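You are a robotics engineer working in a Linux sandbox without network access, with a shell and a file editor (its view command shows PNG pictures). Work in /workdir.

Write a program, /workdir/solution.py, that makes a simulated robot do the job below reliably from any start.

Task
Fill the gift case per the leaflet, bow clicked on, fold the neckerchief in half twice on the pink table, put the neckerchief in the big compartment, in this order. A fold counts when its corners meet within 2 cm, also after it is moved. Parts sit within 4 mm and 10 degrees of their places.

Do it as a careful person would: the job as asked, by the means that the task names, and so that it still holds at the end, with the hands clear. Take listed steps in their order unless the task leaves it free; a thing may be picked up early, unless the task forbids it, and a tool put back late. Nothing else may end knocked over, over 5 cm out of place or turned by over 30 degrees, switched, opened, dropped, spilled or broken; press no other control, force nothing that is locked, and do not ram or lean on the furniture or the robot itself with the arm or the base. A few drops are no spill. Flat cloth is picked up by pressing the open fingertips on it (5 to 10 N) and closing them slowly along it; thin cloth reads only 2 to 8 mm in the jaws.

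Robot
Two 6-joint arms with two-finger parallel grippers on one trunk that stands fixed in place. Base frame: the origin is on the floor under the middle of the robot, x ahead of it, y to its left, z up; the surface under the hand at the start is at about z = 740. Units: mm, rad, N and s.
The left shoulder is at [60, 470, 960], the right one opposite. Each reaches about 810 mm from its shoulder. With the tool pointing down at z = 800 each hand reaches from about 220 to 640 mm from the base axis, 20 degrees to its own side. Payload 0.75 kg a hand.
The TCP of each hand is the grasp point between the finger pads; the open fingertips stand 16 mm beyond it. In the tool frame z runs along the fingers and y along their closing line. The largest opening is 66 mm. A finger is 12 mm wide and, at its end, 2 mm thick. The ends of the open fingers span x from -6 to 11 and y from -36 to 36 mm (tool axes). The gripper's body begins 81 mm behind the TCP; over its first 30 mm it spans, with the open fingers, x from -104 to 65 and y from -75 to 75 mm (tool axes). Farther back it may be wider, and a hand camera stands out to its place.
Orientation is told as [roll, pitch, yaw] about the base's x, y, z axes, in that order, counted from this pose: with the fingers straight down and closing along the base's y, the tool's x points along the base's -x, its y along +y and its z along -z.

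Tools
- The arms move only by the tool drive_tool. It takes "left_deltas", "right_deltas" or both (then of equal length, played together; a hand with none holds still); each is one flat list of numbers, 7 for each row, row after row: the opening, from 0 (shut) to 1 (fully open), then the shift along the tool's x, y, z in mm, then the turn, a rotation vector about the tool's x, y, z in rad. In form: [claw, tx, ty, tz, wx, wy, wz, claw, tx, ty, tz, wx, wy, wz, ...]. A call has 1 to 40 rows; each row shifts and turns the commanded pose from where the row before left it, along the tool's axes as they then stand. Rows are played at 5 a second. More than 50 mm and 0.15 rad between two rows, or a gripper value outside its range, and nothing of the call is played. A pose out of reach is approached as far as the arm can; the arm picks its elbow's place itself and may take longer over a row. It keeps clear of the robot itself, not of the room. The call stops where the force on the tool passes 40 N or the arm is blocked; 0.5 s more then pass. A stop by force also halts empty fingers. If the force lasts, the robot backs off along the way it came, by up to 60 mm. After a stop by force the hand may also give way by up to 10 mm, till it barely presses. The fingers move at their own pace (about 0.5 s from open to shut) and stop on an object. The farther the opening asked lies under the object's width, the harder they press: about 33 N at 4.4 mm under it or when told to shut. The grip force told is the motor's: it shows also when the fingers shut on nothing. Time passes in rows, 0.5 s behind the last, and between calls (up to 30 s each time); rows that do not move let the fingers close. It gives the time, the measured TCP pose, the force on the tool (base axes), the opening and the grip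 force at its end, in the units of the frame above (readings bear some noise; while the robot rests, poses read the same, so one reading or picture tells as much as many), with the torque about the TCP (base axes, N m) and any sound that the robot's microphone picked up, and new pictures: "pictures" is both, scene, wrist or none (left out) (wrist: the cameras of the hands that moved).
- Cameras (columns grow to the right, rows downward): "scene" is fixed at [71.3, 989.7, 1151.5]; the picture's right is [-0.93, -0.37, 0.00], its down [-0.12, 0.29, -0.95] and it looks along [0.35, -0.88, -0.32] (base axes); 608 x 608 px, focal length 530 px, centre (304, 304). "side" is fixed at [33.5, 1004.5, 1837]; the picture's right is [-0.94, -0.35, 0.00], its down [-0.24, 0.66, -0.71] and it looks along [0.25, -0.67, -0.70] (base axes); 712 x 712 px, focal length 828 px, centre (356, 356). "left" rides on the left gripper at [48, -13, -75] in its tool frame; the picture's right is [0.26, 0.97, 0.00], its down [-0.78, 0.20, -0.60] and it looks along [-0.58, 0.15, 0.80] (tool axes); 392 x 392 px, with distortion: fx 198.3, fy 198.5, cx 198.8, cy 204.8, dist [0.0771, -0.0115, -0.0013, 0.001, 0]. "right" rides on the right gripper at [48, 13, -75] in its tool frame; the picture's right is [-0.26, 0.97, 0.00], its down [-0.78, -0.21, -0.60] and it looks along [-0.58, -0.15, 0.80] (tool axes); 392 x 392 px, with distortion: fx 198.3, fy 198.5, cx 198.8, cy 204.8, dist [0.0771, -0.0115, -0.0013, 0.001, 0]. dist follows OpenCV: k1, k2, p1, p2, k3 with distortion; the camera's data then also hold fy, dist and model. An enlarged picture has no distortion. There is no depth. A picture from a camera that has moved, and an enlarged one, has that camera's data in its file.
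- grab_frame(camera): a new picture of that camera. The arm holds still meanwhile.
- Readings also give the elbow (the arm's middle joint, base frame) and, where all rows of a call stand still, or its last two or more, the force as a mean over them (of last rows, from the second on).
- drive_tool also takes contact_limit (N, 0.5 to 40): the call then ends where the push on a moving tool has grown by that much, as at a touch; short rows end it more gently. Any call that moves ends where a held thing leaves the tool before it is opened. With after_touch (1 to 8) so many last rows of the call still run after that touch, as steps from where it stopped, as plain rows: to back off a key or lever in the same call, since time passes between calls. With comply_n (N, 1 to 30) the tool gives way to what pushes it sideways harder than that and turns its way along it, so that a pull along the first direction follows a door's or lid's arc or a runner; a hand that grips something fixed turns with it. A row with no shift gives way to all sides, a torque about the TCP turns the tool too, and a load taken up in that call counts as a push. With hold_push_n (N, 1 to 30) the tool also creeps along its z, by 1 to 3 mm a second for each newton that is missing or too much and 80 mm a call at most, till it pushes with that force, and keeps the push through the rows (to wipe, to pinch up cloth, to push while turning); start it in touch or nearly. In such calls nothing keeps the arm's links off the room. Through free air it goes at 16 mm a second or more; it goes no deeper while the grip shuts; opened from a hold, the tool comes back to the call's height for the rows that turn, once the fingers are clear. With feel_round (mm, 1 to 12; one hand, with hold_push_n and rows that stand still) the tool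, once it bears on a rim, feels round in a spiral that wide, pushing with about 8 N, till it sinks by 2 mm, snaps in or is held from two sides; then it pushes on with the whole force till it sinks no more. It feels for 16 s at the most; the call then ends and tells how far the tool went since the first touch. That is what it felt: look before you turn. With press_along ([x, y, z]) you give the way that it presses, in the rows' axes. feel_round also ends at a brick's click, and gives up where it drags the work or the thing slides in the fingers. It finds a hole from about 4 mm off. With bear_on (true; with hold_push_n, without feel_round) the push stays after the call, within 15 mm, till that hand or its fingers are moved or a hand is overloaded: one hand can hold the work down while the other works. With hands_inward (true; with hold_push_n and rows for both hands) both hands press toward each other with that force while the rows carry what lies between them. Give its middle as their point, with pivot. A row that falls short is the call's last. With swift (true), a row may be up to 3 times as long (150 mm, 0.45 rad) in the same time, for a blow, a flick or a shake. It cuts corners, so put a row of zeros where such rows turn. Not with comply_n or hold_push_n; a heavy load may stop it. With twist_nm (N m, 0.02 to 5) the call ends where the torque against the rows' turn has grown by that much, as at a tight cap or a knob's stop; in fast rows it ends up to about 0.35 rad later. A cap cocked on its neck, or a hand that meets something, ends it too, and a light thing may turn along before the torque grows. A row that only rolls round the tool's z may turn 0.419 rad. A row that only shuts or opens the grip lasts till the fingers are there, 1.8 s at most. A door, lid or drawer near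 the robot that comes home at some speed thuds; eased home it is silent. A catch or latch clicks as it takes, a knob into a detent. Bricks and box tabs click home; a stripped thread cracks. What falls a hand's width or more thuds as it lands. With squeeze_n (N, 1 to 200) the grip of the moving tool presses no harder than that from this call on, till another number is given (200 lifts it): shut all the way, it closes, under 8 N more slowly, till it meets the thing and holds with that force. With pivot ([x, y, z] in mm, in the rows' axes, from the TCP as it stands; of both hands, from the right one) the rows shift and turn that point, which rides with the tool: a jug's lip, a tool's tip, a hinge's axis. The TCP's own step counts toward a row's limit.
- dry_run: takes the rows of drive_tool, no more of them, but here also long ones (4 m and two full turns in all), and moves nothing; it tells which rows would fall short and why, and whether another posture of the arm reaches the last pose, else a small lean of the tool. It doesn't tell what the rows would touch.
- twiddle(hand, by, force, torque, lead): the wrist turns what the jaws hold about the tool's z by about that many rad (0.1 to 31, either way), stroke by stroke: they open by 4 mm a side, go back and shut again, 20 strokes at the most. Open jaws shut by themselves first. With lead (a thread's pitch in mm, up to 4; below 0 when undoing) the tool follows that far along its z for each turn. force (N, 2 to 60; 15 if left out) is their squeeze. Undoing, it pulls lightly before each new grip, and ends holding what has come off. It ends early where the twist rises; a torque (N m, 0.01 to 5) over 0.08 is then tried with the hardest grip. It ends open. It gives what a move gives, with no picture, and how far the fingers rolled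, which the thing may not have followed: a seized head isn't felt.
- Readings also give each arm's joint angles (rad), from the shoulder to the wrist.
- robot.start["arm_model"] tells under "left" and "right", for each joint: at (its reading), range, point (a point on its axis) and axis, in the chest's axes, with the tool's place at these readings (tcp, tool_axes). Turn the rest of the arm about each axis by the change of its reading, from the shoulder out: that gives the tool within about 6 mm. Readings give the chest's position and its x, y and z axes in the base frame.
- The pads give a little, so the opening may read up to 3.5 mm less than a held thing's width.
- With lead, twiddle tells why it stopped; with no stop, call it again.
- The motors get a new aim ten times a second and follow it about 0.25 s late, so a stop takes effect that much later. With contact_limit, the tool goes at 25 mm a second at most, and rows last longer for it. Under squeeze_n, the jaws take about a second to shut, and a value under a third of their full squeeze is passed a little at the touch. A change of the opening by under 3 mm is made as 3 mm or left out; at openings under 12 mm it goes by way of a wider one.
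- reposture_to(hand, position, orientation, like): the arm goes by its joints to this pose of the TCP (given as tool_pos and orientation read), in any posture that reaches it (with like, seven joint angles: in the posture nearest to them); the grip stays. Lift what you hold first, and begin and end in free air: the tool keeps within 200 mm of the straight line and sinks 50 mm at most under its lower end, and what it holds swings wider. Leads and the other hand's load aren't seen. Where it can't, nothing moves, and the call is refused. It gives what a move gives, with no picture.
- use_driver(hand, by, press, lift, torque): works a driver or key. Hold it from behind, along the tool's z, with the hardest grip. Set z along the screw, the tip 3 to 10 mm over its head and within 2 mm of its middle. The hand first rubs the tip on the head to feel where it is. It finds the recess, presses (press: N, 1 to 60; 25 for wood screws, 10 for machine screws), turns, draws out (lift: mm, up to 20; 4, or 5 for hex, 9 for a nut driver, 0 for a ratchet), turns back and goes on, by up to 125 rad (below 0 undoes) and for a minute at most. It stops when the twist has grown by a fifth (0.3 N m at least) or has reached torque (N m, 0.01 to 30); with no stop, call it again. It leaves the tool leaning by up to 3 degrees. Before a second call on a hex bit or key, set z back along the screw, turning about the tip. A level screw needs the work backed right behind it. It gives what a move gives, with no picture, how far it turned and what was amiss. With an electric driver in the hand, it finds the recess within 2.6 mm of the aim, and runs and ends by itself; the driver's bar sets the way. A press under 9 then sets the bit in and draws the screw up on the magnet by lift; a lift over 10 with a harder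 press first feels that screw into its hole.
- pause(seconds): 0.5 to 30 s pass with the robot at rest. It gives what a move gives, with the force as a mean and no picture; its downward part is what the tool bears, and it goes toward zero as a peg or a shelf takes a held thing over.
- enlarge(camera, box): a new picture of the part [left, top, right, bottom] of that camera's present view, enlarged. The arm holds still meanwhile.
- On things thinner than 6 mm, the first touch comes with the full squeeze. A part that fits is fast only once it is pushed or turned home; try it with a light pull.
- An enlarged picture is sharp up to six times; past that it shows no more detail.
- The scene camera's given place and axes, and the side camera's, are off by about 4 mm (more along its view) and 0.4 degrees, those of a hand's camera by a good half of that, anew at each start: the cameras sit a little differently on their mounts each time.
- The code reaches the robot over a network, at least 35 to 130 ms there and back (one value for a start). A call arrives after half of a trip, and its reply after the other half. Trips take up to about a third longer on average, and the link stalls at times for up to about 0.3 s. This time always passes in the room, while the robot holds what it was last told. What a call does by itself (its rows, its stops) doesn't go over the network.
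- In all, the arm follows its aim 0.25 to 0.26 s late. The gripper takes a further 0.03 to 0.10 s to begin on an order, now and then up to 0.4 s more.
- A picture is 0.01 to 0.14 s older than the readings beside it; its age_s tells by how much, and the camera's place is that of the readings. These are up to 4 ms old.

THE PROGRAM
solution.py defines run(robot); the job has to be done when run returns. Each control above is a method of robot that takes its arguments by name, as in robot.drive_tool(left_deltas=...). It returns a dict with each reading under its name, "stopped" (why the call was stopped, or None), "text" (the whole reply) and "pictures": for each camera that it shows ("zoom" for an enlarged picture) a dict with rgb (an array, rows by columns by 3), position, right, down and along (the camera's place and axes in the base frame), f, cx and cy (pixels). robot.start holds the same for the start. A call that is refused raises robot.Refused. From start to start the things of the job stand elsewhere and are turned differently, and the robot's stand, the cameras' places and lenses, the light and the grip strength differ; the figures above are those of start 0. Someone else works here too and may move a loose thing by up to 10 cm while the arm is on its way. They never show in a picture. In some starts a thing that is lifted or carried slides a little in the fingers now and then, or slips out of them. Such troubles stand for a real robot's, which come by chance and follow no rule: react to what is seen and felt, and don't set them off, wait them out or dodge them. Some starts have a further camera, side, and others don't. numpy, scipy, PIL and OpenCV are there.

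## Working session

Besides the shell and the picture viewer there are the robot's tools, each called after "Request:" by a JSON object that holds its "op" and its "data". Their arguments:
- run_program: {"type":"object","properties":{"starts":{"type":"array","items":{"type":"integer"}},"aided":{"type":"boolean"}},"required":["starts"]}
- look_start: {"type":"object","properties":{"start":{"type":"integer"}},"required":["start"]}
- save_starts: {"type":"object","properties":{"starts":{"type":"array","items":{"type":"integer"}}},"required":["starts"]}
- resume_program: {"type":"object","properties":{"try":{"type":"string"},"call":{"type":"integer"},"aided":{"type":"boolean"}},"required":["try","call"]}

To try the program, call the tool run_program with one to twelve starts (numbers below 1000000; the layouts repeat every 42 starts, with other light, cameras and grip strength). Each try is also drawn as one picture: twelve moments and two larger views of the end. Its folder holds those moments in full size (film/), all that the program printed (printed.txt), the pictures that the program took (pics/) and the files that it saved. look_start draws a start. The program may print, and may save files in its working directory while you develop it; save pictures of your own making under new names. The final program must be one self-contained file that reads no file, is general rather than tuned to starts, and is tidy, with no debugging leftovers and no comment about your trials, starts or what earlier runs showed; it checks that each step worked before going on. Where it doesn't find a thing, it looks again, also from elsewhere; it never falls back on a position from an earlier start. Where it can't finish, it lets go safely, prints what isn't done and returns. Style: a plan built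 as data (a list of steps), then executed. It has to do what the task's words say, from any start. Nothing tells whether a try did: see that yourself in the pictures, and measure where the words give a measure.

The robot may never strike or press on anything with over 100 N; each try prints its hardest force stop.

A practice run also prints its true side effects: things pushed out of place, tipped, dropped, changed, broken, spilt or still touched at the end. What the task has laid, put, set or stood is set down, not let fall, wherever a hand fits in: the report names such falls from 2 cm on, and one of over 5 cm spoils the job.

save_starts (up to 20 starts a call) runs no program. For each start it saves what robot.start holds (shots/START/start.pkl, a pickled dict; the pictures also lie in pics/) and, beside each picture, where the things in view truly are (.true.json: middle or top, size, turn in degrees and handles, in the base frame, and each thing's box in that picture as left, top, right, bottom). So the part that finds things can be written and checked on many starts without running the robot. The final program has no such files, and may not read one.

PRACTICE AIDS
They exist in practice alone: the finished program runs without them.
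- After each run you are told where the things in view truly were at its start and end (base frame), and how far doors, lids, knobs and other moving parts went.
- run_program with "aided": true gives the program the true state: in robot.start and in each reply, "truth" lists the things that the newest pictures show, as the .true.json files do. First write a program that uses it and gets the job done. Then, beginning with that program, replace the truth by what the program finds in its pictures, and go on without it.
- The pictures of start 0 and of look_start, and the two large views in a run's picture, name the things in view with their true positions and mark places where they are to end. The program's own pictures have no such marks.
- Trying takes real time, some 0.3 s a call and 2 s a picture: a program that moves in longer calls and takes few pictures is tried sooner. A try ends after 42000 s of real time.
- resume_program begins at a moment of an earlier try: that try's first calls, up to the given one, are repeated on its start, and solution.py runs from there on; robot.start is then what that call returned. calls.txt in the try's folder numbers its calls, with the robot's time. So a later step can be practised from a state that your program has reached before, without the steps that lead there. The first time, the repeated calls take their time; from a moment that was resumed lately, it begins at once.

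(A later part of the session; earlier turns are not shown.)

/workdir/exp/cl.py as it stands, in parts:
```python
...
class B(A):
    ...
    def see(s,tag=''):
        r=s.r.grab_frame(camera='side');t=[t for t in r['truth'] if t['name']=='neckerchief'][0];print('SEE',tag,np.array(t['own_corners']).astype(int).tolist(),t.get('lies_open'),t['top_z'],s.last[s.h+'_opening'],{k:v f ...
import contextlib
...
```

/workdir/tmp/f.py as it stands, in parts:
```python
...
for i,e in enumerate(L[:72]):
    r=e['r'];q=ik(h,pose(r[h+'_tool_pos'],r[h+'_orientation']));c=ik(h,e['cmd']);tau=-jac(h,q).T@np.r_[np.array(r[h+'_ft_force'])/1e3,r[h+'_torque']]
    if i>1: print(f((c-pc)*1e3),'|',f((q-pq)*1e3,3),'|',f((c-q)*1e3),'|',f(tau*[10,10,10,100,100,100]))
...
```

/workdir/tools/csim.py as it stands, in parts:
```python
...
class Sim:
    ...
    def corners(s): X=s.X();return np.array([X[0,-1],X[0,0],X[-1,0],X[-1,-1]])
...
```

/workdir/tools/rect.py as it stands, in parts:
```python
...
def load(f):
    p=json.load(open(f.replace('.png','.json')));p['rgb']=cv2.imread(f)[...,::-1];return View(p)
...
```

View /workdir/tmp/a.png

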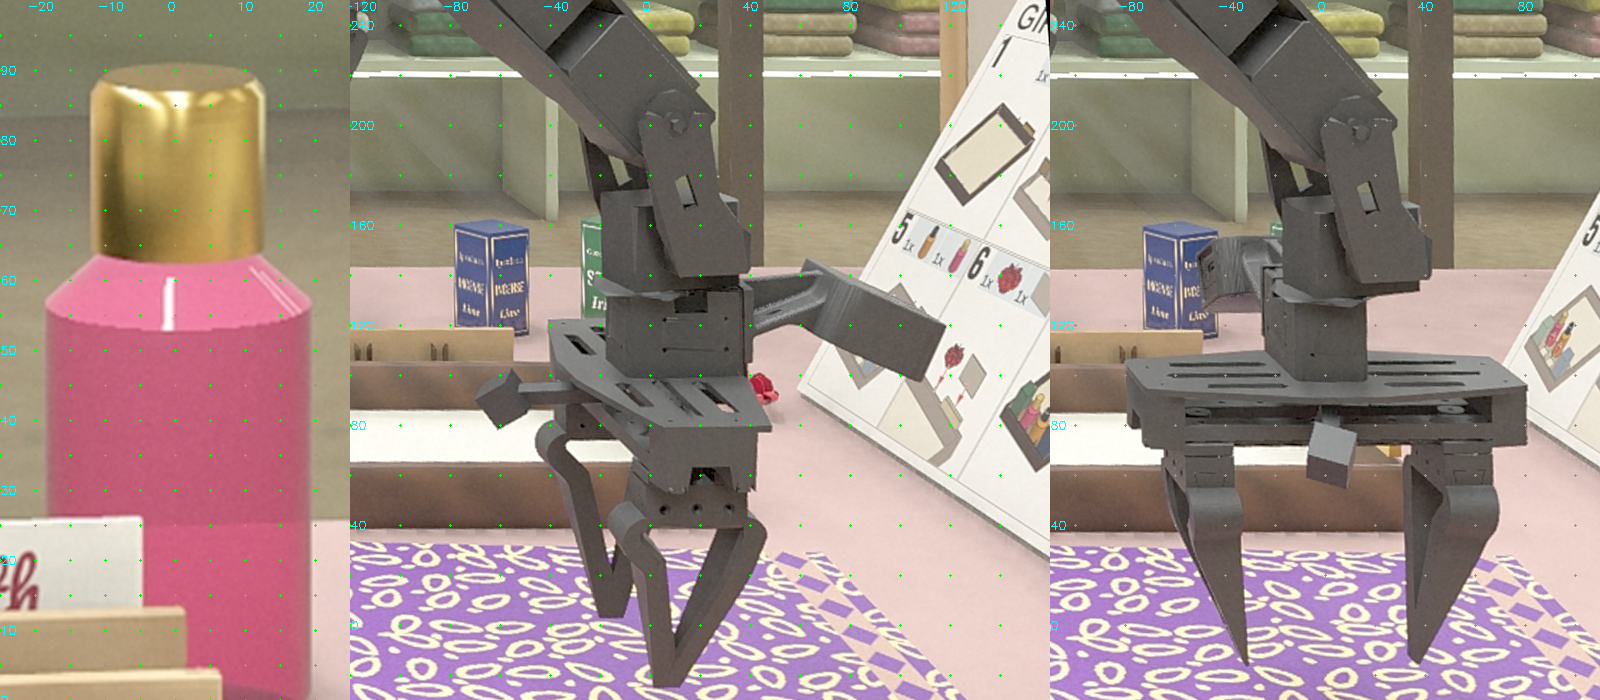

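View /workdir/tmp/b.png

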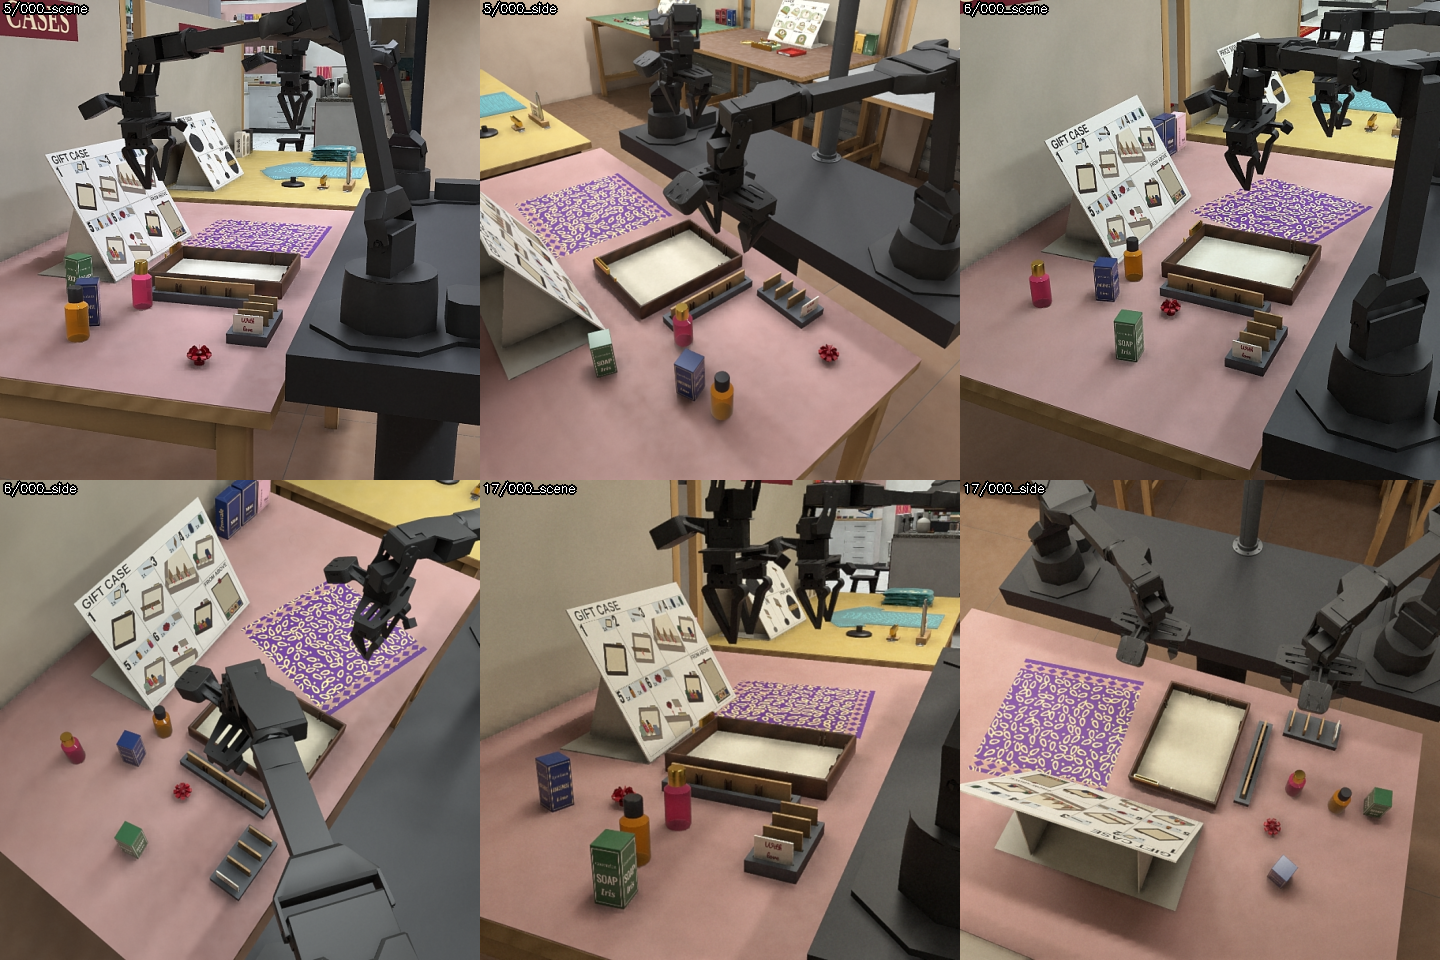

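```bash
cd /workdir && cat > src/s1_geometry.py <<'E'
"""Fill the gift case, fold the neckerchief twice and lay it in the big compartment.

All things are known by shape and colour only.  Their places, and the errors of the arms and
cameras, are estimated together from outlines in the pictures.  Units: mm, rad, N.
"""
import itertools

import cv2
import numpy as np
from numpy.linalg import inv, norm
from scipy.spatial import ConvexHull
from scipy.spatial.transform import Rotation

# ---------------------------------------------------------------------------------------------
# Geometry and kinematics
# ---------------------------------------------------------------------------------------------

TABLE_Z = 740.0
UP = np.array([0.0, 0.0, 1.0])
TOOL_DOWN = np.diag([-1.0, 1.0, -1.0, 1.0])
FINGERTIP = np.array([4.5, 0.0, 16.0])
FULL_OPENING = 66.0

SHOULDERS = {"left": np.array([60.0, 470.0, 960.0]), "right": np.array([60.0, -470.0, 960.0])}
LINKS = np.array([[0, 0, 0], [0, 0, 0], [59.5, 0, 300], [0, 0, 0], [0, 0, 300], [0, 0, 199.75]])
AXES = np.eye(3)[[2, 1, 1, 2, 1, 2]]
JOINT_MIN = np.array([-3.05, -1.81, 0.45, -3.05, 0.15, -3.05])
JOINT_MAX = np.array([3.05, 1.22, 2.9, 3.05, 2.19, 3.05])


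class Trouble(Exception):
    """A step did not work out."""


def frame(shift=(0, 0, 0), turn=(0, 0, 0)):
    pose = np.eye(4)
    pose[:3, :3] = cv2.Rodrigues(np.array(turn, float))[0]
    pose[:3, 3] = shift
    return pose


def yawed(angle):
    return frame(turn=(0, 0, angle))


def raised(pose, height):
    return frame((0, 0, height)) @ pose


def apply(pose, points):
    return np.asarray(points, float) @ pose[:3, :3].T + pose[:3, 3]


def turn_of(pose):
    return Rotation.from_matrix(pose[:3, :3]).as_rotvec()


def heading(vector):
    return np.arctan2(vector[1], vector[0])


def unit(vector):
    return vector / (norm(vector, axis=-1, keepdims=True) + 1e-12)


def line(start, end, step, turn_step=0.1):
    """Evenly spaced poses after start, up to end."""
    shift, turn = end[:3, 3] - start[:3, 3], turn_of(inv(start) @ end)
    count = int(max(norm(shift) / step, norm(turn) / turn_step)) + 1
    return [frame(shift * k / count) @ start @ frame(turn=turn * k / count) for k in range(1, count + 1)]


def link_frames(side, joints):
    frames = [frame(SHOULDERS[side])]
    for link, axis, angle in zip(LINKS, AXES, joints):
        frames.append(frames[-1] @ frame(link, axis * angle))
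    return frames[1:]


def joints_for(side, pose):
    """Elbow-up joint angles for a tool pose; beyond reach the arm comes out straight."""
    wrist = pose[:3, 3] - LINKS[5, 2] * pose[:3, 2] - SHOULDERS[side]
    upper, fore, crank = norm(LINKS[2]), LINKS[4, 2], np.arctan2(LINKS[2, 0], LINKS[2, 2])
    bend = np.arccos(np.clip((wrist @ wrist - upper ** 2 - fore ** 2) / (2 * upper * fore), -1, 1))
    waist = heading(wrist)
    shoulder = (np.arctan2(norm(wrist[:2]), wrist[2]) - crank
                - np.arctan2(fore * np.sin(bend), upper + fore * np.cos(bend)))
    elbow = bend + crank
    rest = (yawed(waist) @ frame(turn=(0, shoulder + elbow, 0))).T @ pose
    return np.array([waist, shoulder, elbow, heading(rest[:, 2]), np.arccos(np.clip(rest[2, 2], -1, 1)),
                     np.arctan2(rest[2, 1], -rest[2, 0])])


def joint_axes(frames):
    return np.array([f[:3, :3] @ axis for f, axis in zip(frames, AXES)]), np.array([f[:3, 3] for f in frames])


def gravity_torques(frames):
    axes, origins = joint_axes(frames)
    torques = np.zeros(6)
    for link, mass, centre in ((1, 0.8, (20, 0, 220)), (3, 0.7, (0, 0, 170)), (5, 0.9, (-10, 0, -110))):
        arms = apply(frames[link], centre) - origins
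        torques[:link + 1] += (9.81e-3 * mass * (arms[:, 0] * axes[:, 1] - arms[:, 1] * axes[:, 0]))[:link + 1]
    return torques
E
cat > src/s2_shapes.py <<'E'


# ---------------------------------------------------------------------------------------------
# What things look like
# ---------------------------------------------------------------------------------------------

# Mean and spread of (red over green, blue over green, brightness), as logarithms, in a picture
# that is balanced on the table top.
TABLE_RGB = np.array([195.0, 145.0, 135.0])
COLOURS = {
    "table": ((0.26, -0.06, 0.0), (0.05, 0.05, 0.25)),
    "wood": ((0.3, -0.2, -1.0), (0.12, 0.1, 0.3)),
    "cream": ((0.03, -0.15, 0.2), (0.05, 0.08, 0.25)),
    "gold": ((0.3, -0.8, -0.4), (0.1, 0.25, 0.5)),
    "rack": ((0.0, 0.02, -0.55), (0.06, 0.06, 0.35)),
    "ply": ((0.26, -0.45, -0.25), (0.06, 0.1, 0.35)),
    "card": ((0.07, -0.13, 0.1), (0.06, 0.08, 0.3)),
    "black": ((0.04, -0.02, -1.3), (0.08, 0.06, 0.35)),
    "green": ((-0.35, -0.35, -0.6), (0.15, 0.1, 0.4)),
    "blue": ((-0.12, 0.45, -0.7), (0.1, 0.2, 0.4)),
    "rose": ((1.0, 0.4, -0.5), (0.25, 0.15, 0.3)),
    "amber": ((0.5, -1.1, -0.5), (0.1, 0.3, 0.3)),
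    "red": ((1.2, 0.12, -1.1), (0.35, 0.1, 0.4)),
    "paper": ((0.03, -0.08, 0.25), (0.04, 0.06, 0.2)),
    "purple": ((0.5, 0.7, -0.4), (0.12, 0.2, 0.3)),
}


def block(xs, ys, zs):
    return np.array(list(itertools.product(xs, ys, zs)), float)


def wall(xs, ys, height, radius):
    """A block whose top and upright edges are rounded."""
    points = []
    for rise, swing in itertools.product(np.radians([0, 30, 60, 90]), np.radians([0, 45, 90])):
        dx, dy, dz = radius * (1 - np.array([np.cos(rise) * np.cos(swing), np.cos(rise) * np.sin(swing),
                                             np.sin(rise)]))
        points.append(block((xs[0] + dx, xs[1] - dx), (ys[0] + dy, ys[1] - dy), (0, height - dz)))
    return np.vstack(points)


def turned(profile, centre=(0, 0), sides=20):
    """A round solid from (radius, height) pairs."""
    angles = np.arange(sides) * 2 * np.pi / sides
    return np.array([(centre[0] + r * np.cos(a), centre[1] + r * np.sin(a), z) for r, z in profile for a in angles])


class Shape:
    """A union of convex solids, each given as (corner points, colour name or None)."""

    def __init__(self, solids):
        self.points = np.vstack([points for points, _ in solids])
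        self.colours = np.array([colour or "" for _, colour in solids], "U8")
        self.low, self.high = self.points.min(0), self.points.max(0)
        self.middle, self.radius = (self.low + self.high) / 2, norm(self.high - self.low) / 2
        planes, edges, self.first_planes, first_point = [], [], [], 0
        for solid, (points, _) in enumerate(solids):
            hull = ConvexHull(points)
            _, firsts, faces = np.unique(hull.equations.round(5) + 0.0, axis=0, return_index=True,
                                         return_inverse=True)
            faces = faces.ravel() + len(planes)
            self.first_planes.append(len(planes))
            planes += list(hull.equations[firsts])
            for (face, corner), other in np.ndenumerate(hull.neighbors):
                if faces[face] < faces[other]:
                    ends = np.delete(hull.simplices[face], corner) + first_point
                    edges.append([*ends, faces[face], faces[other], solid])
            first_point += len(points)
        self.planes, self.edges = np.array(planes), np.array(edges)

    def distances(self, points):
        """From each point to each solid; negative inside, too small off its corners."""
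        return np.maximum.reduceat(points @ self.planes[:, :3].T + self.planes[:, 3], self.first_planes, 1)

    def cast(self, origin, rays):
        """How far each ray goes till it meets a solid, and which one that is."""
        slopes = rays @ self.planes[:, :3].T + 1e-12
        reach = -(self.planes[:, :3] @ origin + self.planes[:, 3]) / slopes
        enter = np.maximum.reduceat(np.where(slopes < 0, reach, -np.inf), self.first_planes, 1)
        leave = np.minimum.reduceat(np.where(slopes > 0, reach, np.inf), self.first_planes, 1)
        enter[(enter >= leave) | (enter <= 0)] = np.inf
        return enter.min(1), enter.argmin(1)


def centred(x, y, z):
    return block((-x / 2, x / 2), (-y / 2, y / 2), (-z / 2, z / 2))


def bottle(liquid, cap):
    return Shape([(turned([(19, -45), (19, 12.5), (12, 20)]), liquid),
                  (turned([(12.4, 20), (12.4, 42.5), (11.7, 44.3), (10, 45)]), cap)])


def fingers(opening):
    """Both fingers in the tool frame."""
    blade = np.vstack([block((-0.65, 9.7), (0, 0.25), (16,)), block((20.1,), (3.7, 22.5), (-35,)),
                       block((-25.9,), (7, 11), (-55,))])
    knuckle = np.vstack([block((21.4 + 7.1 * np.cos(a),), (9.6, 25), (-48.8 + 7.1 * np.sin(a),))
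                         for a in np.radians([-10, 20, 50, 80, 110, 150, 200])])
    root = np.vstack([block((28.2,), (9.1, 26), (-49.8,)), block((-29,), (6, 25), (-55, -70)),
                      block((23,), (9.1, 27), (-70,))])
    return Shape([((points + (0, opening / 2, 0)) * (1, side, 1), colour) for side in (1, -1)
                  for points, colour in ((blade, "black"), (knuckle, "black"), (root, None))])


# The case's frame lies on the table under its middle; x points to the wall with pin and clip.
FLOOR, RIM, PIN_X, CLIP_Y = 6.0, 36.0, 138.6, -60.0
CASE = Shape([(block((-135, 135), (-100, 100), (0, FLOOR)), "cream"),
              (wall((-142, -135), (-107, 107), RIM, 2.5), "wood"), (wall((135, 142), (-107, 107), RIM, 2.5), "wood"),
              (wall((-142, 142), (-107, -100), RIM, 2.5), "wood"), (wall((-142, 142), (100, 107), RIM, 2.5), "wood"),
              (turned([(2.5, RIM), (2.5, 43), (1.5, 44)], (PIN_X, 0), 12), "gold"),
              (block((135, 142), (-89, -31), (RIM, 50)), "gold")]
             + [(block((-135, -131), (y + 2.4 * s, y + 5.4 * s), (FLOOR, 34)), "wood")
                for y in (-50, 0, 50) for s in (1, -1)]
             + [(block((-79 + 2.9 * s, -79 + 5.9 * s), (96 * end, 100 * end), (FLOOR, 34)), "wood")
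                for end in (1, -1) for s in (1, -1)])
LONG_RACK = Shape([(block((-110, 110), (-18, 18), (0, 18)), "rack")])
SHORT_RACK = Shape([(block((-34, 34), (-66, 66), (0, 18)), "rack")])
LEAFLET = Shape([(np.vstack([block((0, 5), (-210, 210), (0,)), block((135, 140), (-210, 210), (265,))]), "paper"),
                 (np.vstack([block((8, 193), (-170, 170), (0,)), block((130,), (-170, 170), (230,))]), None)])
TABLE = Shape([(block((205, 955), (-900, 900), (TABLE_Z - 40, TABLE_Z)), "table")])
STAND = Shape([(block((-300, 160), (-700, 700), (760, 840)), None)])

# Each loose part's frame lies in its middle.
LONG_DIVIDER = Shape([(centred(199, 5, 38), "ply")]
                     + [(block((x + 2.4 * s, x + 5.4 * s), (2.5 * face, 6.5 * face), (-19, 9)), "wood")
                        for x in (-50, 0, 50) for s in (1, -1) for face in (1, -1)])
SHORT_DIVIDER = Shape([(centred(53, 4, 38), "ply")])
CARD = Shape([(centred(50, 2, 42), "card")])
BOW = Shape([(turned([(12, -3), (18, 0), (18, 4), (10, 11)]), "red"), (turned([(8, -12), (8, -3)]), "red")])

# The arm's bulk, by the link that carries it.
ARM_SHAPES = {1: Shape([(block((-35, 35), (-50, 50), (-120, 80)), None), (block((-20, 20), (-25, 25), (0, 300)), None)]),
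              3: Shape([(block((-28, 28), (-48, 48), (-25, 110)), None), (block((-24, 24), (-30, 30), (110, 315)), None)]),
              5: Shape([(block((-33, 33), (-80, 80), (-102, -70)), None), (block((-28, 28), (-32, 32), (-205, -102)), None),
                        (block((-118, -25), (-26, 26), (-148, -97)), None), (block((49, 70), (-25, 25), (-102, -76)), None)])}
E
cat > src/s3_belief.py <<'E'


# ---------------------------------------------------------------------------------------------
# Where things are: one Kalman filter over all poses and all errors of the arms and cameras
# ---------------------------------------------------------------------------------------------

def on_table(shift, turn):
    """The spread of a pose that can only slide and turn on a level surface."""
    return shift, shift, 0, 0, 0, turn


def twists(axes, origins):
    """Motions (velocity at the base origin, spin) for turns about the given lines."""
    return np.c_[np.cross(origins, axes), axes].T


def free_twists(axes, origin):
    return np.c_[np.r_[axes, np.zeros((3, 3))], twists(axes.T, origin)]


class Belief:
    def __init__(self):
        self.mean, self.cov = np.zeros(0), np.zeros((0, 0))

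    def add(self, spread):
        slots = np.arange(len(spread)) + len(self.mean)
        self.mean, self.cov = np.pad(self.mean, (0, len(spread))), np.pad(self.cov, (0, len(spread)))
        self.loosen(slots, spread)
        return slots

    def loosen(self, slots, spread):
        self.cov[slots, slots] += np.square(spread)

    def fade(self, slots, spread, keep=0.0):
        """Keeps only a share of what is known about these slots."""
        self.mean[slots] *= keep
        self.cov[slots] *= keep
        self.cov[:, slots] *= keep
        self.loosen(slots, np.array(spread) * np.sqrt(1 - keep ** 2))


class Node:
    """An uncertain pose, relative to a parent or to the base."""

    def __init__(self, belief, parent, anchor, spread, shape=None, name=""):
        self.belief, self.parent, self.anchor, self.shape, self.name = belief, parent, anchor, shape, name
        self.slots = belief.add(spread)

    def put(self, parent, anchor, spread):
        self.parent, self.anchor = parent, anchor
        self.belief.fade(self.slots, spread)

    def loosen(self, spread):
        self.belief.loosen(self.slots, spread)

    def local(self):
        change = self.belief.mean[self.slots]
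        return frame(self.anchor[:3, 3] + change[:3], change[3:]) @ frame(-self.anchor[:3, 3]) @ self.anchor

    def pose(self):
        return self.parent.pose() @ self.local() if self.parent else self.local()

    def motions(self):
        """How the pose moves with each number of the belief."""
        motions = self.parent.motions() if self.parent else np.zeros((6, len(self.belief.mean)))
        axes = self.parent.pose()[:3, :3] if self.parent else np.eye(3)
        motions[:, self.slots] = free_twists(axes, self.pose()[:3, 3])
        return motions


class Tool:
    """Where a hand truly is: its joint readings, corrected for offsets, sag and a shifted mount."""
    WOBBLE = (0.45, 0.45, 0.45, 0.002, 0.002, 0.002)

    def __init__(self, belief, side):
        self.belief, self.side = belief, side
        self.offsets = belief.add([0.03, 0.03, 0.03, 0.045, 0.03, 0.03])
        self.sag = belief.add([0, 0.001, 0.001, 0.008, 0.006, 0])
        self.mount = belief.add([7, 7, 7])
        self.wobble = belief.add(self.WOBBLE)
        self.joints, self.load, self.opening = np.zeros(6), np.zeros(6), FULL_OPENING

    def read(self, reply):
        pose = frame(reply[self.side + "_tool_pos"],
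                     Rotation.from_euler("xyz", reply[self.side + "_orientation"]).as_rotvec()) @ TOOL_DOWN
        joints = joints_for(self.side, pose)
        self.belief.fade(self.wobble, self.WOBBLE, 0.75 * np.exp(-norm(joints - self.joints) / 0.5))
        self.joints, self.opening = joints, reply[self.side + "_opening"]
        self.load = gravity_torques(link_frames(self.side, joints))

    def frames(self):
        mean = self.belief.mean
        frames = link_frames(self.side, self.joints + mean[self.offsets] + mean[self.sag] * self.load)
        frames[-1] = frames[-1] @ frame(*mean[self.wobble].reshape(2, 3))
        return [frame(mean[self.mount]) @ f for f in frames]

    def pose(self):
        return self.frames()[-1]

    def motions(self):
        frames = self.frames()
        motions = np.zeros((6, len(self.belief.mean)))
        motions[:, self.offsets] = twists(*joint_axes(frames))
        motions[:, self.sag] = motions[:, self.offsets] * self.load
        motions[:3, self.mount] = np.eye(3)
        motions[:, self.wobble] = free_twists(frames[-1][:3, :3], frames[-1][:3, 3])
        return motions

    def readings_at(self, pose):
        """What the joints read when the hand truly is at pose."""
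        mean = self.belief.mean
        joints = joints_for(self.side, frame(-mean[self.mount]) @ pose @ inv(frame(*mean[self.wobble].reshape(2, 3))))
        return joints - mean[self.offsets] - mean[self.sag] * gravity_torques(link_frames(self.side, joints))
E
cat > src/s4_vision.py <<'E'


# ---------------------------------------------------------------------------------------------
# Pictures
# ---------------------------------------------------------------------------------------------

def sample(image, pixels):
    return cv2.remap(image, pixels.astype(np.float32), None, cv2.INTER_LINEAR, borderMode=cv2.BORDER_REPLICATE)


def tint(rgb):
    logs = np.log((rgb + 20) / np.float32(TABLE_RGB.mean() + 20))
    return np.stack([logs[..., 0] - logs[..., 1], logs[..., 2] - logs[..., 1], logs.mean(-1)], -1)


def likeness(tints, colour):
    mean, spread = np.array(COLOURS[colour], np.float32)
    return (1 + np.square((tints - mean) / spread).sum(-1) / 6) ** -4


class View:
    """A picture, balanced on the table's colour, with the camera that took it."""
    STRANGE = 0.004  # the likeness at which a colour is as likely to be some other one

    def __init__(self, picture, camera, balance=1.0):
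        self.camera, self.pose = camera, camera.pose()
        self.rgb = cv2.GaussianBlur((np.asarray(picture["rgb"]) * balance).astype(np.float32), (0, 0), 0.7)
        self.size = np.array(self.rgb.shape[1::-1])
        self.focal = np.array([picture["f"], picture.get("fy", picture["f"])])
        self.centre = np.array([picture["cx"], picture["cy"]]) - 0.5
        self.distortion = np.array(picture.get("dist", np.zeros(5)), float)
        self.tints, self.masks = tint(self.rgb), {}

    def project(self, points):
        local = apply(inv(self.pose), points)
        x, y = np.moveaxis(local[..., :2] / np.maximum(local[..., 2:], 1e-3), -1, 0)
        k1, k2, p1, p2, _ = self.distortion
        r2 = np.minimum(x * x + y * y, 3)
        gain = 1 + k1 * r2 + k2 * r2 * r2 + np.clip(2 * (p1 * y + p2 * x), -0.1, 0.1)
        return np.stack([x * gain + p2 * r2, y * gain + p1 * r2], -1) * self.focal + self.centre

    def rays(self, pixels):
        flat = (np.asarray(pixels, float) - self.centre) / self.focal
        if self.distortion.any():
            flat = cv2.undistortPoints(flat[:, None], np.eye(3), self.distortion)[:, 0]
        return unit(np.c_[flat, np.ones(len(flat))]) @ self.pose[:3, :3].T

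    def shows(self, pixels, margin=0):
        return ((pixels > margin) & (pixels < self.size - 1 - margin)).all(-1)

    def mask(self, colour, against=""):
        """For each pixel, the chance that it has this colour rather than the other or an unknown one."""
        if (colour, against) not in self.masks:
            own = likeness(self.tints, colour)
            other = likeness(self.tints, against) + self.STRANGE / 20 if against else self.STRANGE
            self.masks[colour, against] = own / (own + other)
        return self.masks[colour, against]


def cast(view, scene, pixels):
    """For each pixel: distance, index in the scene, solid and colour of what should be seen there."""
    rays, eye = view.rays(pixels), view.pose[:3, 3]
    depth, colour = np.full(len(rays), np.inf), np.full(len(rays), "", "U8")
    index, solid = np.full((2, len(rays)), -1)
    for k, (shape, pose) in enumerate(scene):
        near = np.flatnonzero(norm(np.cross(rays, apply(pose, shape.middle) - eye), axis=1) < shape.radius)
        if len(near):
            reach, hit = shape.cast(apply(inv(pose), eye), rays[near] @ pose[:3, :3])
            closer = reach < depth[near]
            near, hit = near[closer], hit[closer]
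            depth[near], index[near], solid[near], colour[near] = reach[closer], k, hit, shape.colours[hit]
    return depth, index, solid, colour


class Outline:
    """Points on the visible outline of a shape, with the colours expected on both sides."""

    def __init__(self, view, shape, pose, others, count=300):
        self.view = view
        eye = view.pose[:3, 3]
        facing = shape.planes[:, :3] @ apply(inv(pose), eye) + shape.planes[:, 3] > 0
        edges = shape.edges[facing[shape.edges[:, 2]] != facing[shape.edges[:, 3]]]
        starts, ends = apply(pose, shape.points[edges[:, 0]]), apply(pose, shape.points[edges[:, 1]])
        lengths = np.r_[0, np.cumsum(norm(ends - starts, axis=1))]
        along = np.interp((np.arange(4000) + 0.5) / 4000 * lengths[-1], lengths, np.arange(len(lengths)))
        edge = along.astype(int)
        points = starts[edge] + (ends - starts)[edge] * (along - edge)[:, None]
        pixels = view.project(points)
        tangents = view.project(points + unit(ends - starts)[edge] * lengths[-1] / 4000) - pixels
        run = np.cumsum(norm(tangents, axis=1) * view.shows(pixels, 5))
        keep = np.flatnonzero(np.diff(run // max(2.5, run[-1] / count), prepend=0))
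        self.points, self.pixels, self.normals = points[keep], pixels[keep], unit(tangents[keep] @ [[0, 1], [-1, 0]])
        self.pairs = []
        if len(keep):
            self.keep_visible(edges[edge[keep], 4], [(shape, pose)] + others)

    def keep_visible(self, solids, scene):
        view = self.view
        sides = np.r_[self.pixels - 1.2 * self.normals, self.pixels + 1.2 * self.normals]
        depth, index, solid, colour = (a.reshape(2, -1) for a in cast(view, scene, sides))
        own = (index == 0) & (solid == solids)
        flip = own[1]
        self.normals[flip] *= -1
        depth[:, flip], colour[:, flip] = depth[::-1, flip], colour[::-1, flip]
        distance = norm(self.points - view.pose[:3, 3], axis=1)
        keep = ((own[0] != own[1]) & (colour[0] != colour[1]) & (colour[0] != "")
                & (depth[1] > distance * (1 - 8 / view.focal[0]) - 3))
        self.points, self.pixels, self.normals = self.points[keep], self.pixels[keep], self.normals[keep]
        inner, outer = colour[:, keep]
        self.pairs = [(pair, (inner == pair[0]) & (outer == pair[1])) for pair in sorted(set(zip(inner, outer)))]
        self.trust = np.where(outer == "", 0.3, 1.0)

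    def __len__(self):
        return len(self.points)

    def contrast(self, pixels, gap):
        """How well the colours on both sides of trial places (point, trial, 2) fit, from 0 to 1."""
        fit = np.zeros(pixels.shape[:2])
        for pair, chosen in self.pairs:
            mask, step = self.view.mask(*pair), gap * self.normals[chosen, None]
            fit[chosen] = sample(mask, pixels[chosen] - step) * (1 - sample(mask, pixels[chosen] + step))
        return fit

    def match(self, reach):
        """For each point, the offset of the best edge along its normal, and how good that is."""
        steps = np.arange(-reach - 2, reach + 3)
        pixels = self.pixels[:, None] + steps[:, None] * self.normals[:, None]
        across = (self.normals @ [[0, 1], [-1, 0]])[:, None]
        profile = sum(sample(self.view.rgb, pixels + k * across) for k in (-1, 0, 1)) / 3
        slope = norm(profile[:, 2:] - profile[:, :-2], axis=2) / 2
        before, here, after = slope[:, :-2], slope[:, 1:-1], slope[:, 2:]
        quality = ((here >= before) & (here > after)) * np.clip(here / 6, 0, 1) * self.contrast(pixels[:, 2:-2], 2.2)
        offsets = steps[2:-2] + np.clip((before - after) / np.minimum(before - 2 * here + after, -1e-6) / 2, -1, 1)
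        best = (quality * here ** 0.3 * np.exp(-0.5 * (offsets / reach) ** 2)).argmax(1)
        rows = np.arange(len(self))
        return offsets[rows, best], quality[rows, best]

    def flows(self):
        """How each point moves in the picture for a motion of the shape: (point, 2, 6)."""
        slopes = np.stack([self.view.project(self.points + 0.01 * axis) - self.pixels for axis in np.eye(3)], -1) * 100
        return np.concatenate([slopes, np.cross(self.points[:, None], slopes)], -1)

    def search(self, flows, dice):
        """The mix of the given flows (point, 2, mode), each of unit spread, that fits best."""
        modes = flows.shape[2]
        mean, root = np.zeros(modes), np.eye(modes) * 1.2
        for _ in range(7):
            trials = np.r_[[mean], mean + dice.standard_normal((400, modes)) @ root.T]
            blur = np.sqrt(np.square(np.einsum("pi,pim->pm", self.normals, flows @ root)).sum(1).mean())
            pixels = self.pixels[:, None] + (flows @ trials.T).transpose(0, 2, 1)
            fit = self.contrast(pixels, 2.2) + self.contrast(pixels, max(2.2, 0.5 * blur))
            scores = self.trust @ fit / self.trust.sum() - 0.006 * np.square(trials).sum(1)
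            best = trials[np.argsort(-scores)[:25]]
            mean, root = best[:8].mean(0), np.linalg.cholesky(np.cov(best.T) * 1.2 + 1e-6 * np.eye(modes))
            if blur < 1.5:
                break
        return best[0]


def fit(view, node, others, dice, need=0.45):
    """Fits the node's outline to the view; the belief takes it over if that share of it is seen."""
    belief = node.belief
    prior, gain, effect, share = belief.mean.copy(), None, None, 0.0
    for stage, reach in enumerate((0, 6, 3, 2)):
        view.pose = view.camera.pose()
        outline = Outline(view, node.shape, node.pose(), others, 150 if stage == 0 else 400)
        if len(outline) < 12:
            share = 0.0
            break
        effect = node.motions() - view.camera.motions()
        values, vectors = np.linalg.eigh(effect @ belief.cov @ effect.T + 1e-12 * np.eye(6))
        root = vectors * np.sqrt(np.maximum(values, 1e-13))
        effect = inv(root) @ effect
        gain = belief.cov @ effect.T
        flows = outline.flows() @ root
        slopes = np.einsum("pi,pim->pm", outline.normals, flows)
        if stage == 0:
            if norm(slopes, axis=1).mean() > 2:
                belief.mean = prior + gain @ outline.search(flows, dice)
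            continue
        offsets, quality = outline.match(reach)
        pixels_per_mm = view.focal[0] / norm(outline.points - view.pose[:3, 3], axis=1)
        noise = np.hypot(0.5, 0.25 * pixels_per_mm)
        now = change = effect @ (belief.mean - prior)
        for scale in (reach, reach / 2, reach / 3, reach / 3):
            misses = offsets - slopes @ (change - now)
            weights = quality * outline.trust / (1 + (misses / np.maximum(scale, noise)) ** 2) ** 2
            weights /= noise ** 2 * max(1.0, weights.sum() / 25)
            information = slopes.T @ (weights[:, None] * slopes) + np.eye(6)
            change = np.linalg.solve(information, slopes.T @ (weights * (offsets + slopes @ now)))
        belief.mean = prior + gain @ change
        share = outline.trust @ ((quality > 0.25) & (abs(misses) < 2.5 * noise)) / outline.trust.sum()
    trace(view, node, outline, share)  # DEV
    if share >= need:
        belief.cov = belief.cov - gain @ (np.eye(6) - inv(information)) @ gain.T
    else:
        belief.mean = prior
    view.pose = view.camera.pose()
    return share


class TableMap:
    """Colours seen over the table, layer by layer, as several views agree on them."""
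    CELL = 4.0
    XS, YS = np.arange(150, 950, CELL), np.arange(-850, 850, CELL)

    def __init__(self, views):
        self.views, self.layers, self.sights = views, {}, {}

    def layer(self, colour, height):
        if height not in self.sights:
            grid = np.stack(np.meshgrid(self.XS, self.YS, [TABLE_Z + height], indexing="ij"), -1)[:, :, 0]
            pixels = [view.project(grid).astype(np.float32) for view in self.views]
            self.sights[height] = [(view, at, view.shows(at) * (1 - 0.9 * sample(view.mask("black", "wood"), at)))
                                   for view, at in zip(self.views, pixels)]
        if (colour, height) not in self.layers:
            seen = sum(sample(view.mask(colour), at) * weight for view, at, weight in self.sights[height])
            self.layers[colour, height] = seen / (sum(weight for _, _, weight in self.sights[height]) + 0.6)
        return self.layers[colour, height]

    def find(self, shape, colours, stances, count=4):
        """The likeliest poses of a shape as (score, pose); stances are its poses over the origin."""
        found = []
        half = int(shape.radius / self.CELL) + 5
        steps = np.arange(-half, half + 1) * self.CELL
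        for stance, yaws in stances:
            top = apply(stance, shape.points)[:, 2].max()
            slices = []
            for height in [h for h in (1, 14, 30, 54, 120, 200) if h < top]:
                grid = np.stack(np.meshgrid(steps, steps, [height], indexing="ij"), -1).reshape(-1, 3)
                distances = shape.distances(apply(inv(stance), grid))
                for colour in colours:
                    distance = distances[:, shape.colours == colour].min(1).reshape(len(steps), -1)
                    inside, around = distance < 1, (distance > 6) & (distance < 20)
                    if inside.any():
                        kernel = inside / inside.sum() - 0.7 * around / around.sum()
                        slices.append((self.layer(colour, height), kernel.astype(np.float32)))
            for yaw in yaws:
                spin = cv2.getRotationMatrix2D((half, half), np.degrees(yaw), 1)
                scores = sum(cv2.filter2D(layer, -1, cv2.warpAffine(kernel, spin, kernel.shape),
                                          borderType=cv2.BORDER_CONSTANT) for layer, kernel in slices) / len(slices)
                for _ in range(count):
                    i, j = np.unravel_index(scores.argmax(), scores.shape)
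                    found.append((scores[i, j], frame((self.XS[i], self.YS[j], TABLE_Z), (0, 0, yaw)) @ stance))
                    scores[max(i - 6, 0):i + 7, max(j - 6, 0):j + 7] = -1
        best = []
        for score, pose in sorted(found, key=lambda entry: -entry[0]):
            if all(norm(pose[:3, 3] - other[:3, 3]) > 25 or pose[2, :3] @ other[2, :3] < 0.9 for _, other in best):
                best.append((score, pose))
        return best[:count]
E
cat > tmp/c.py <<'E'
import pickle,glob,json,numpy as np
exec(''.join(open(f).read() for f in sorted(glob.glob('src/s[1-4]*'))))
np.set_printoptions(precision=2,suppress=True,linewidth=200)
for s in range(0,32,2):
    st=pickle.load(open(f'shots/{s}/start.pkl','rb'));o=''
    for n,p in st['pictures'].items():
        T=np.eye(4);T[:3]=np.array([p['right'],p['down'],p['along'],p['position']]).T
        v=View(p,Node(Belief(),None,T,[1]*6));px=v.project(block(np.arange(230,700,10),np.arange(-450,450,10),[740]));px=px[v.shows(px)]
        c=sample(v.rgb,px[None])[0];t=tint(c);m=(abs(t[:,0]-0.26)<0.15)&(abs(t[:,1]+0.06)<0.2)&(t[:,2]>-0.6)
        o+=f' {n} {np.median(c[m],0).round().astype(int)} {m.mean():.2f}'
    print(s,o)
print(p.keys())
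E
python3 tmp/c.py
```

```text
0  scene [211 161 153] 0.60 right [165 123 109] 0.40 left [183 131 111] 0.65 side [188 144 125] 0.39
2  scene [189 146 140] 0.57 right [181 140 129] 0.45 left [157 113  99] 0.49 side [156 123 115] 0.45
4  scene [210 156 139] 0.57 right [173 134 121] 0.39 left [212 170 153] 0.58 side [216 172 158] 0.42
6  scene [176 147 144] 0.46 right [192 143 132] 0.50 left [187 144 136] 0.47 side [175 143 138] 0.49
8  scene [212 163 153] 0.52 right [187 143 133] 0.40 left [166 123 109] 0.51 side [207 157 143] 0.44
10  scene [226 168 152] 0.48 right [234 182 170] 0.39 left [159 124 118] 0.50 side [214 168 161] 0.50
12  scene [229 177 163] 0.49 right [193 148 137] 0.40 left [196 156 147] 0.47 side [223 172 158] 0.57
14  scene [203 160 157] 0.57 right [173 138 132] 0.35 left [187 143 136] 0.54 side [177 139 135] 0.48
16  scene [223 181 175] 0.51 right [196 145 134] 0.46 left [207 168 161] 0.52 side [205 163 154] 0.49
18  scene [204 170 166] 0.36 right [208 166 163] 0.33 left [172 135 126] 0.55 side [222 185 178] 0.33
20  scene [205 163 162] 0.46 right [217 170 171] 0.36 left [136 108 110] 0.43 side [186 151 153] 0.47
22  scene [197 156 151] 0.53 right [186 143 135] 0.45 left [214 155 140] 0.63 side [196 151 143] 0.60
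24  scene [194 145 128] 0.44 right [179 136 120] 0.36 left [204 158 139] 0.61 side [186 140 123] 0.44
26  scene [173 145 142] 0.40 right [188 162 164] 0.29 left [164 130 122] 0.46 side [202 160 153] 0.55
28  scene [191 153 152] 0.51 right [198 163 167] 0.36 left [189 154 154] 0.62 side [193 150 142] 0.49
30  scene [189 151 149] 0.52 right [199 150 141] 0.39 left [178 139 130] 0.52 side [184 147 141] 0.50
dict_keys(['position', 'right', 'down', 'along', 'f', 'cx', 'cy', 'age_s', 'rgb'])
```

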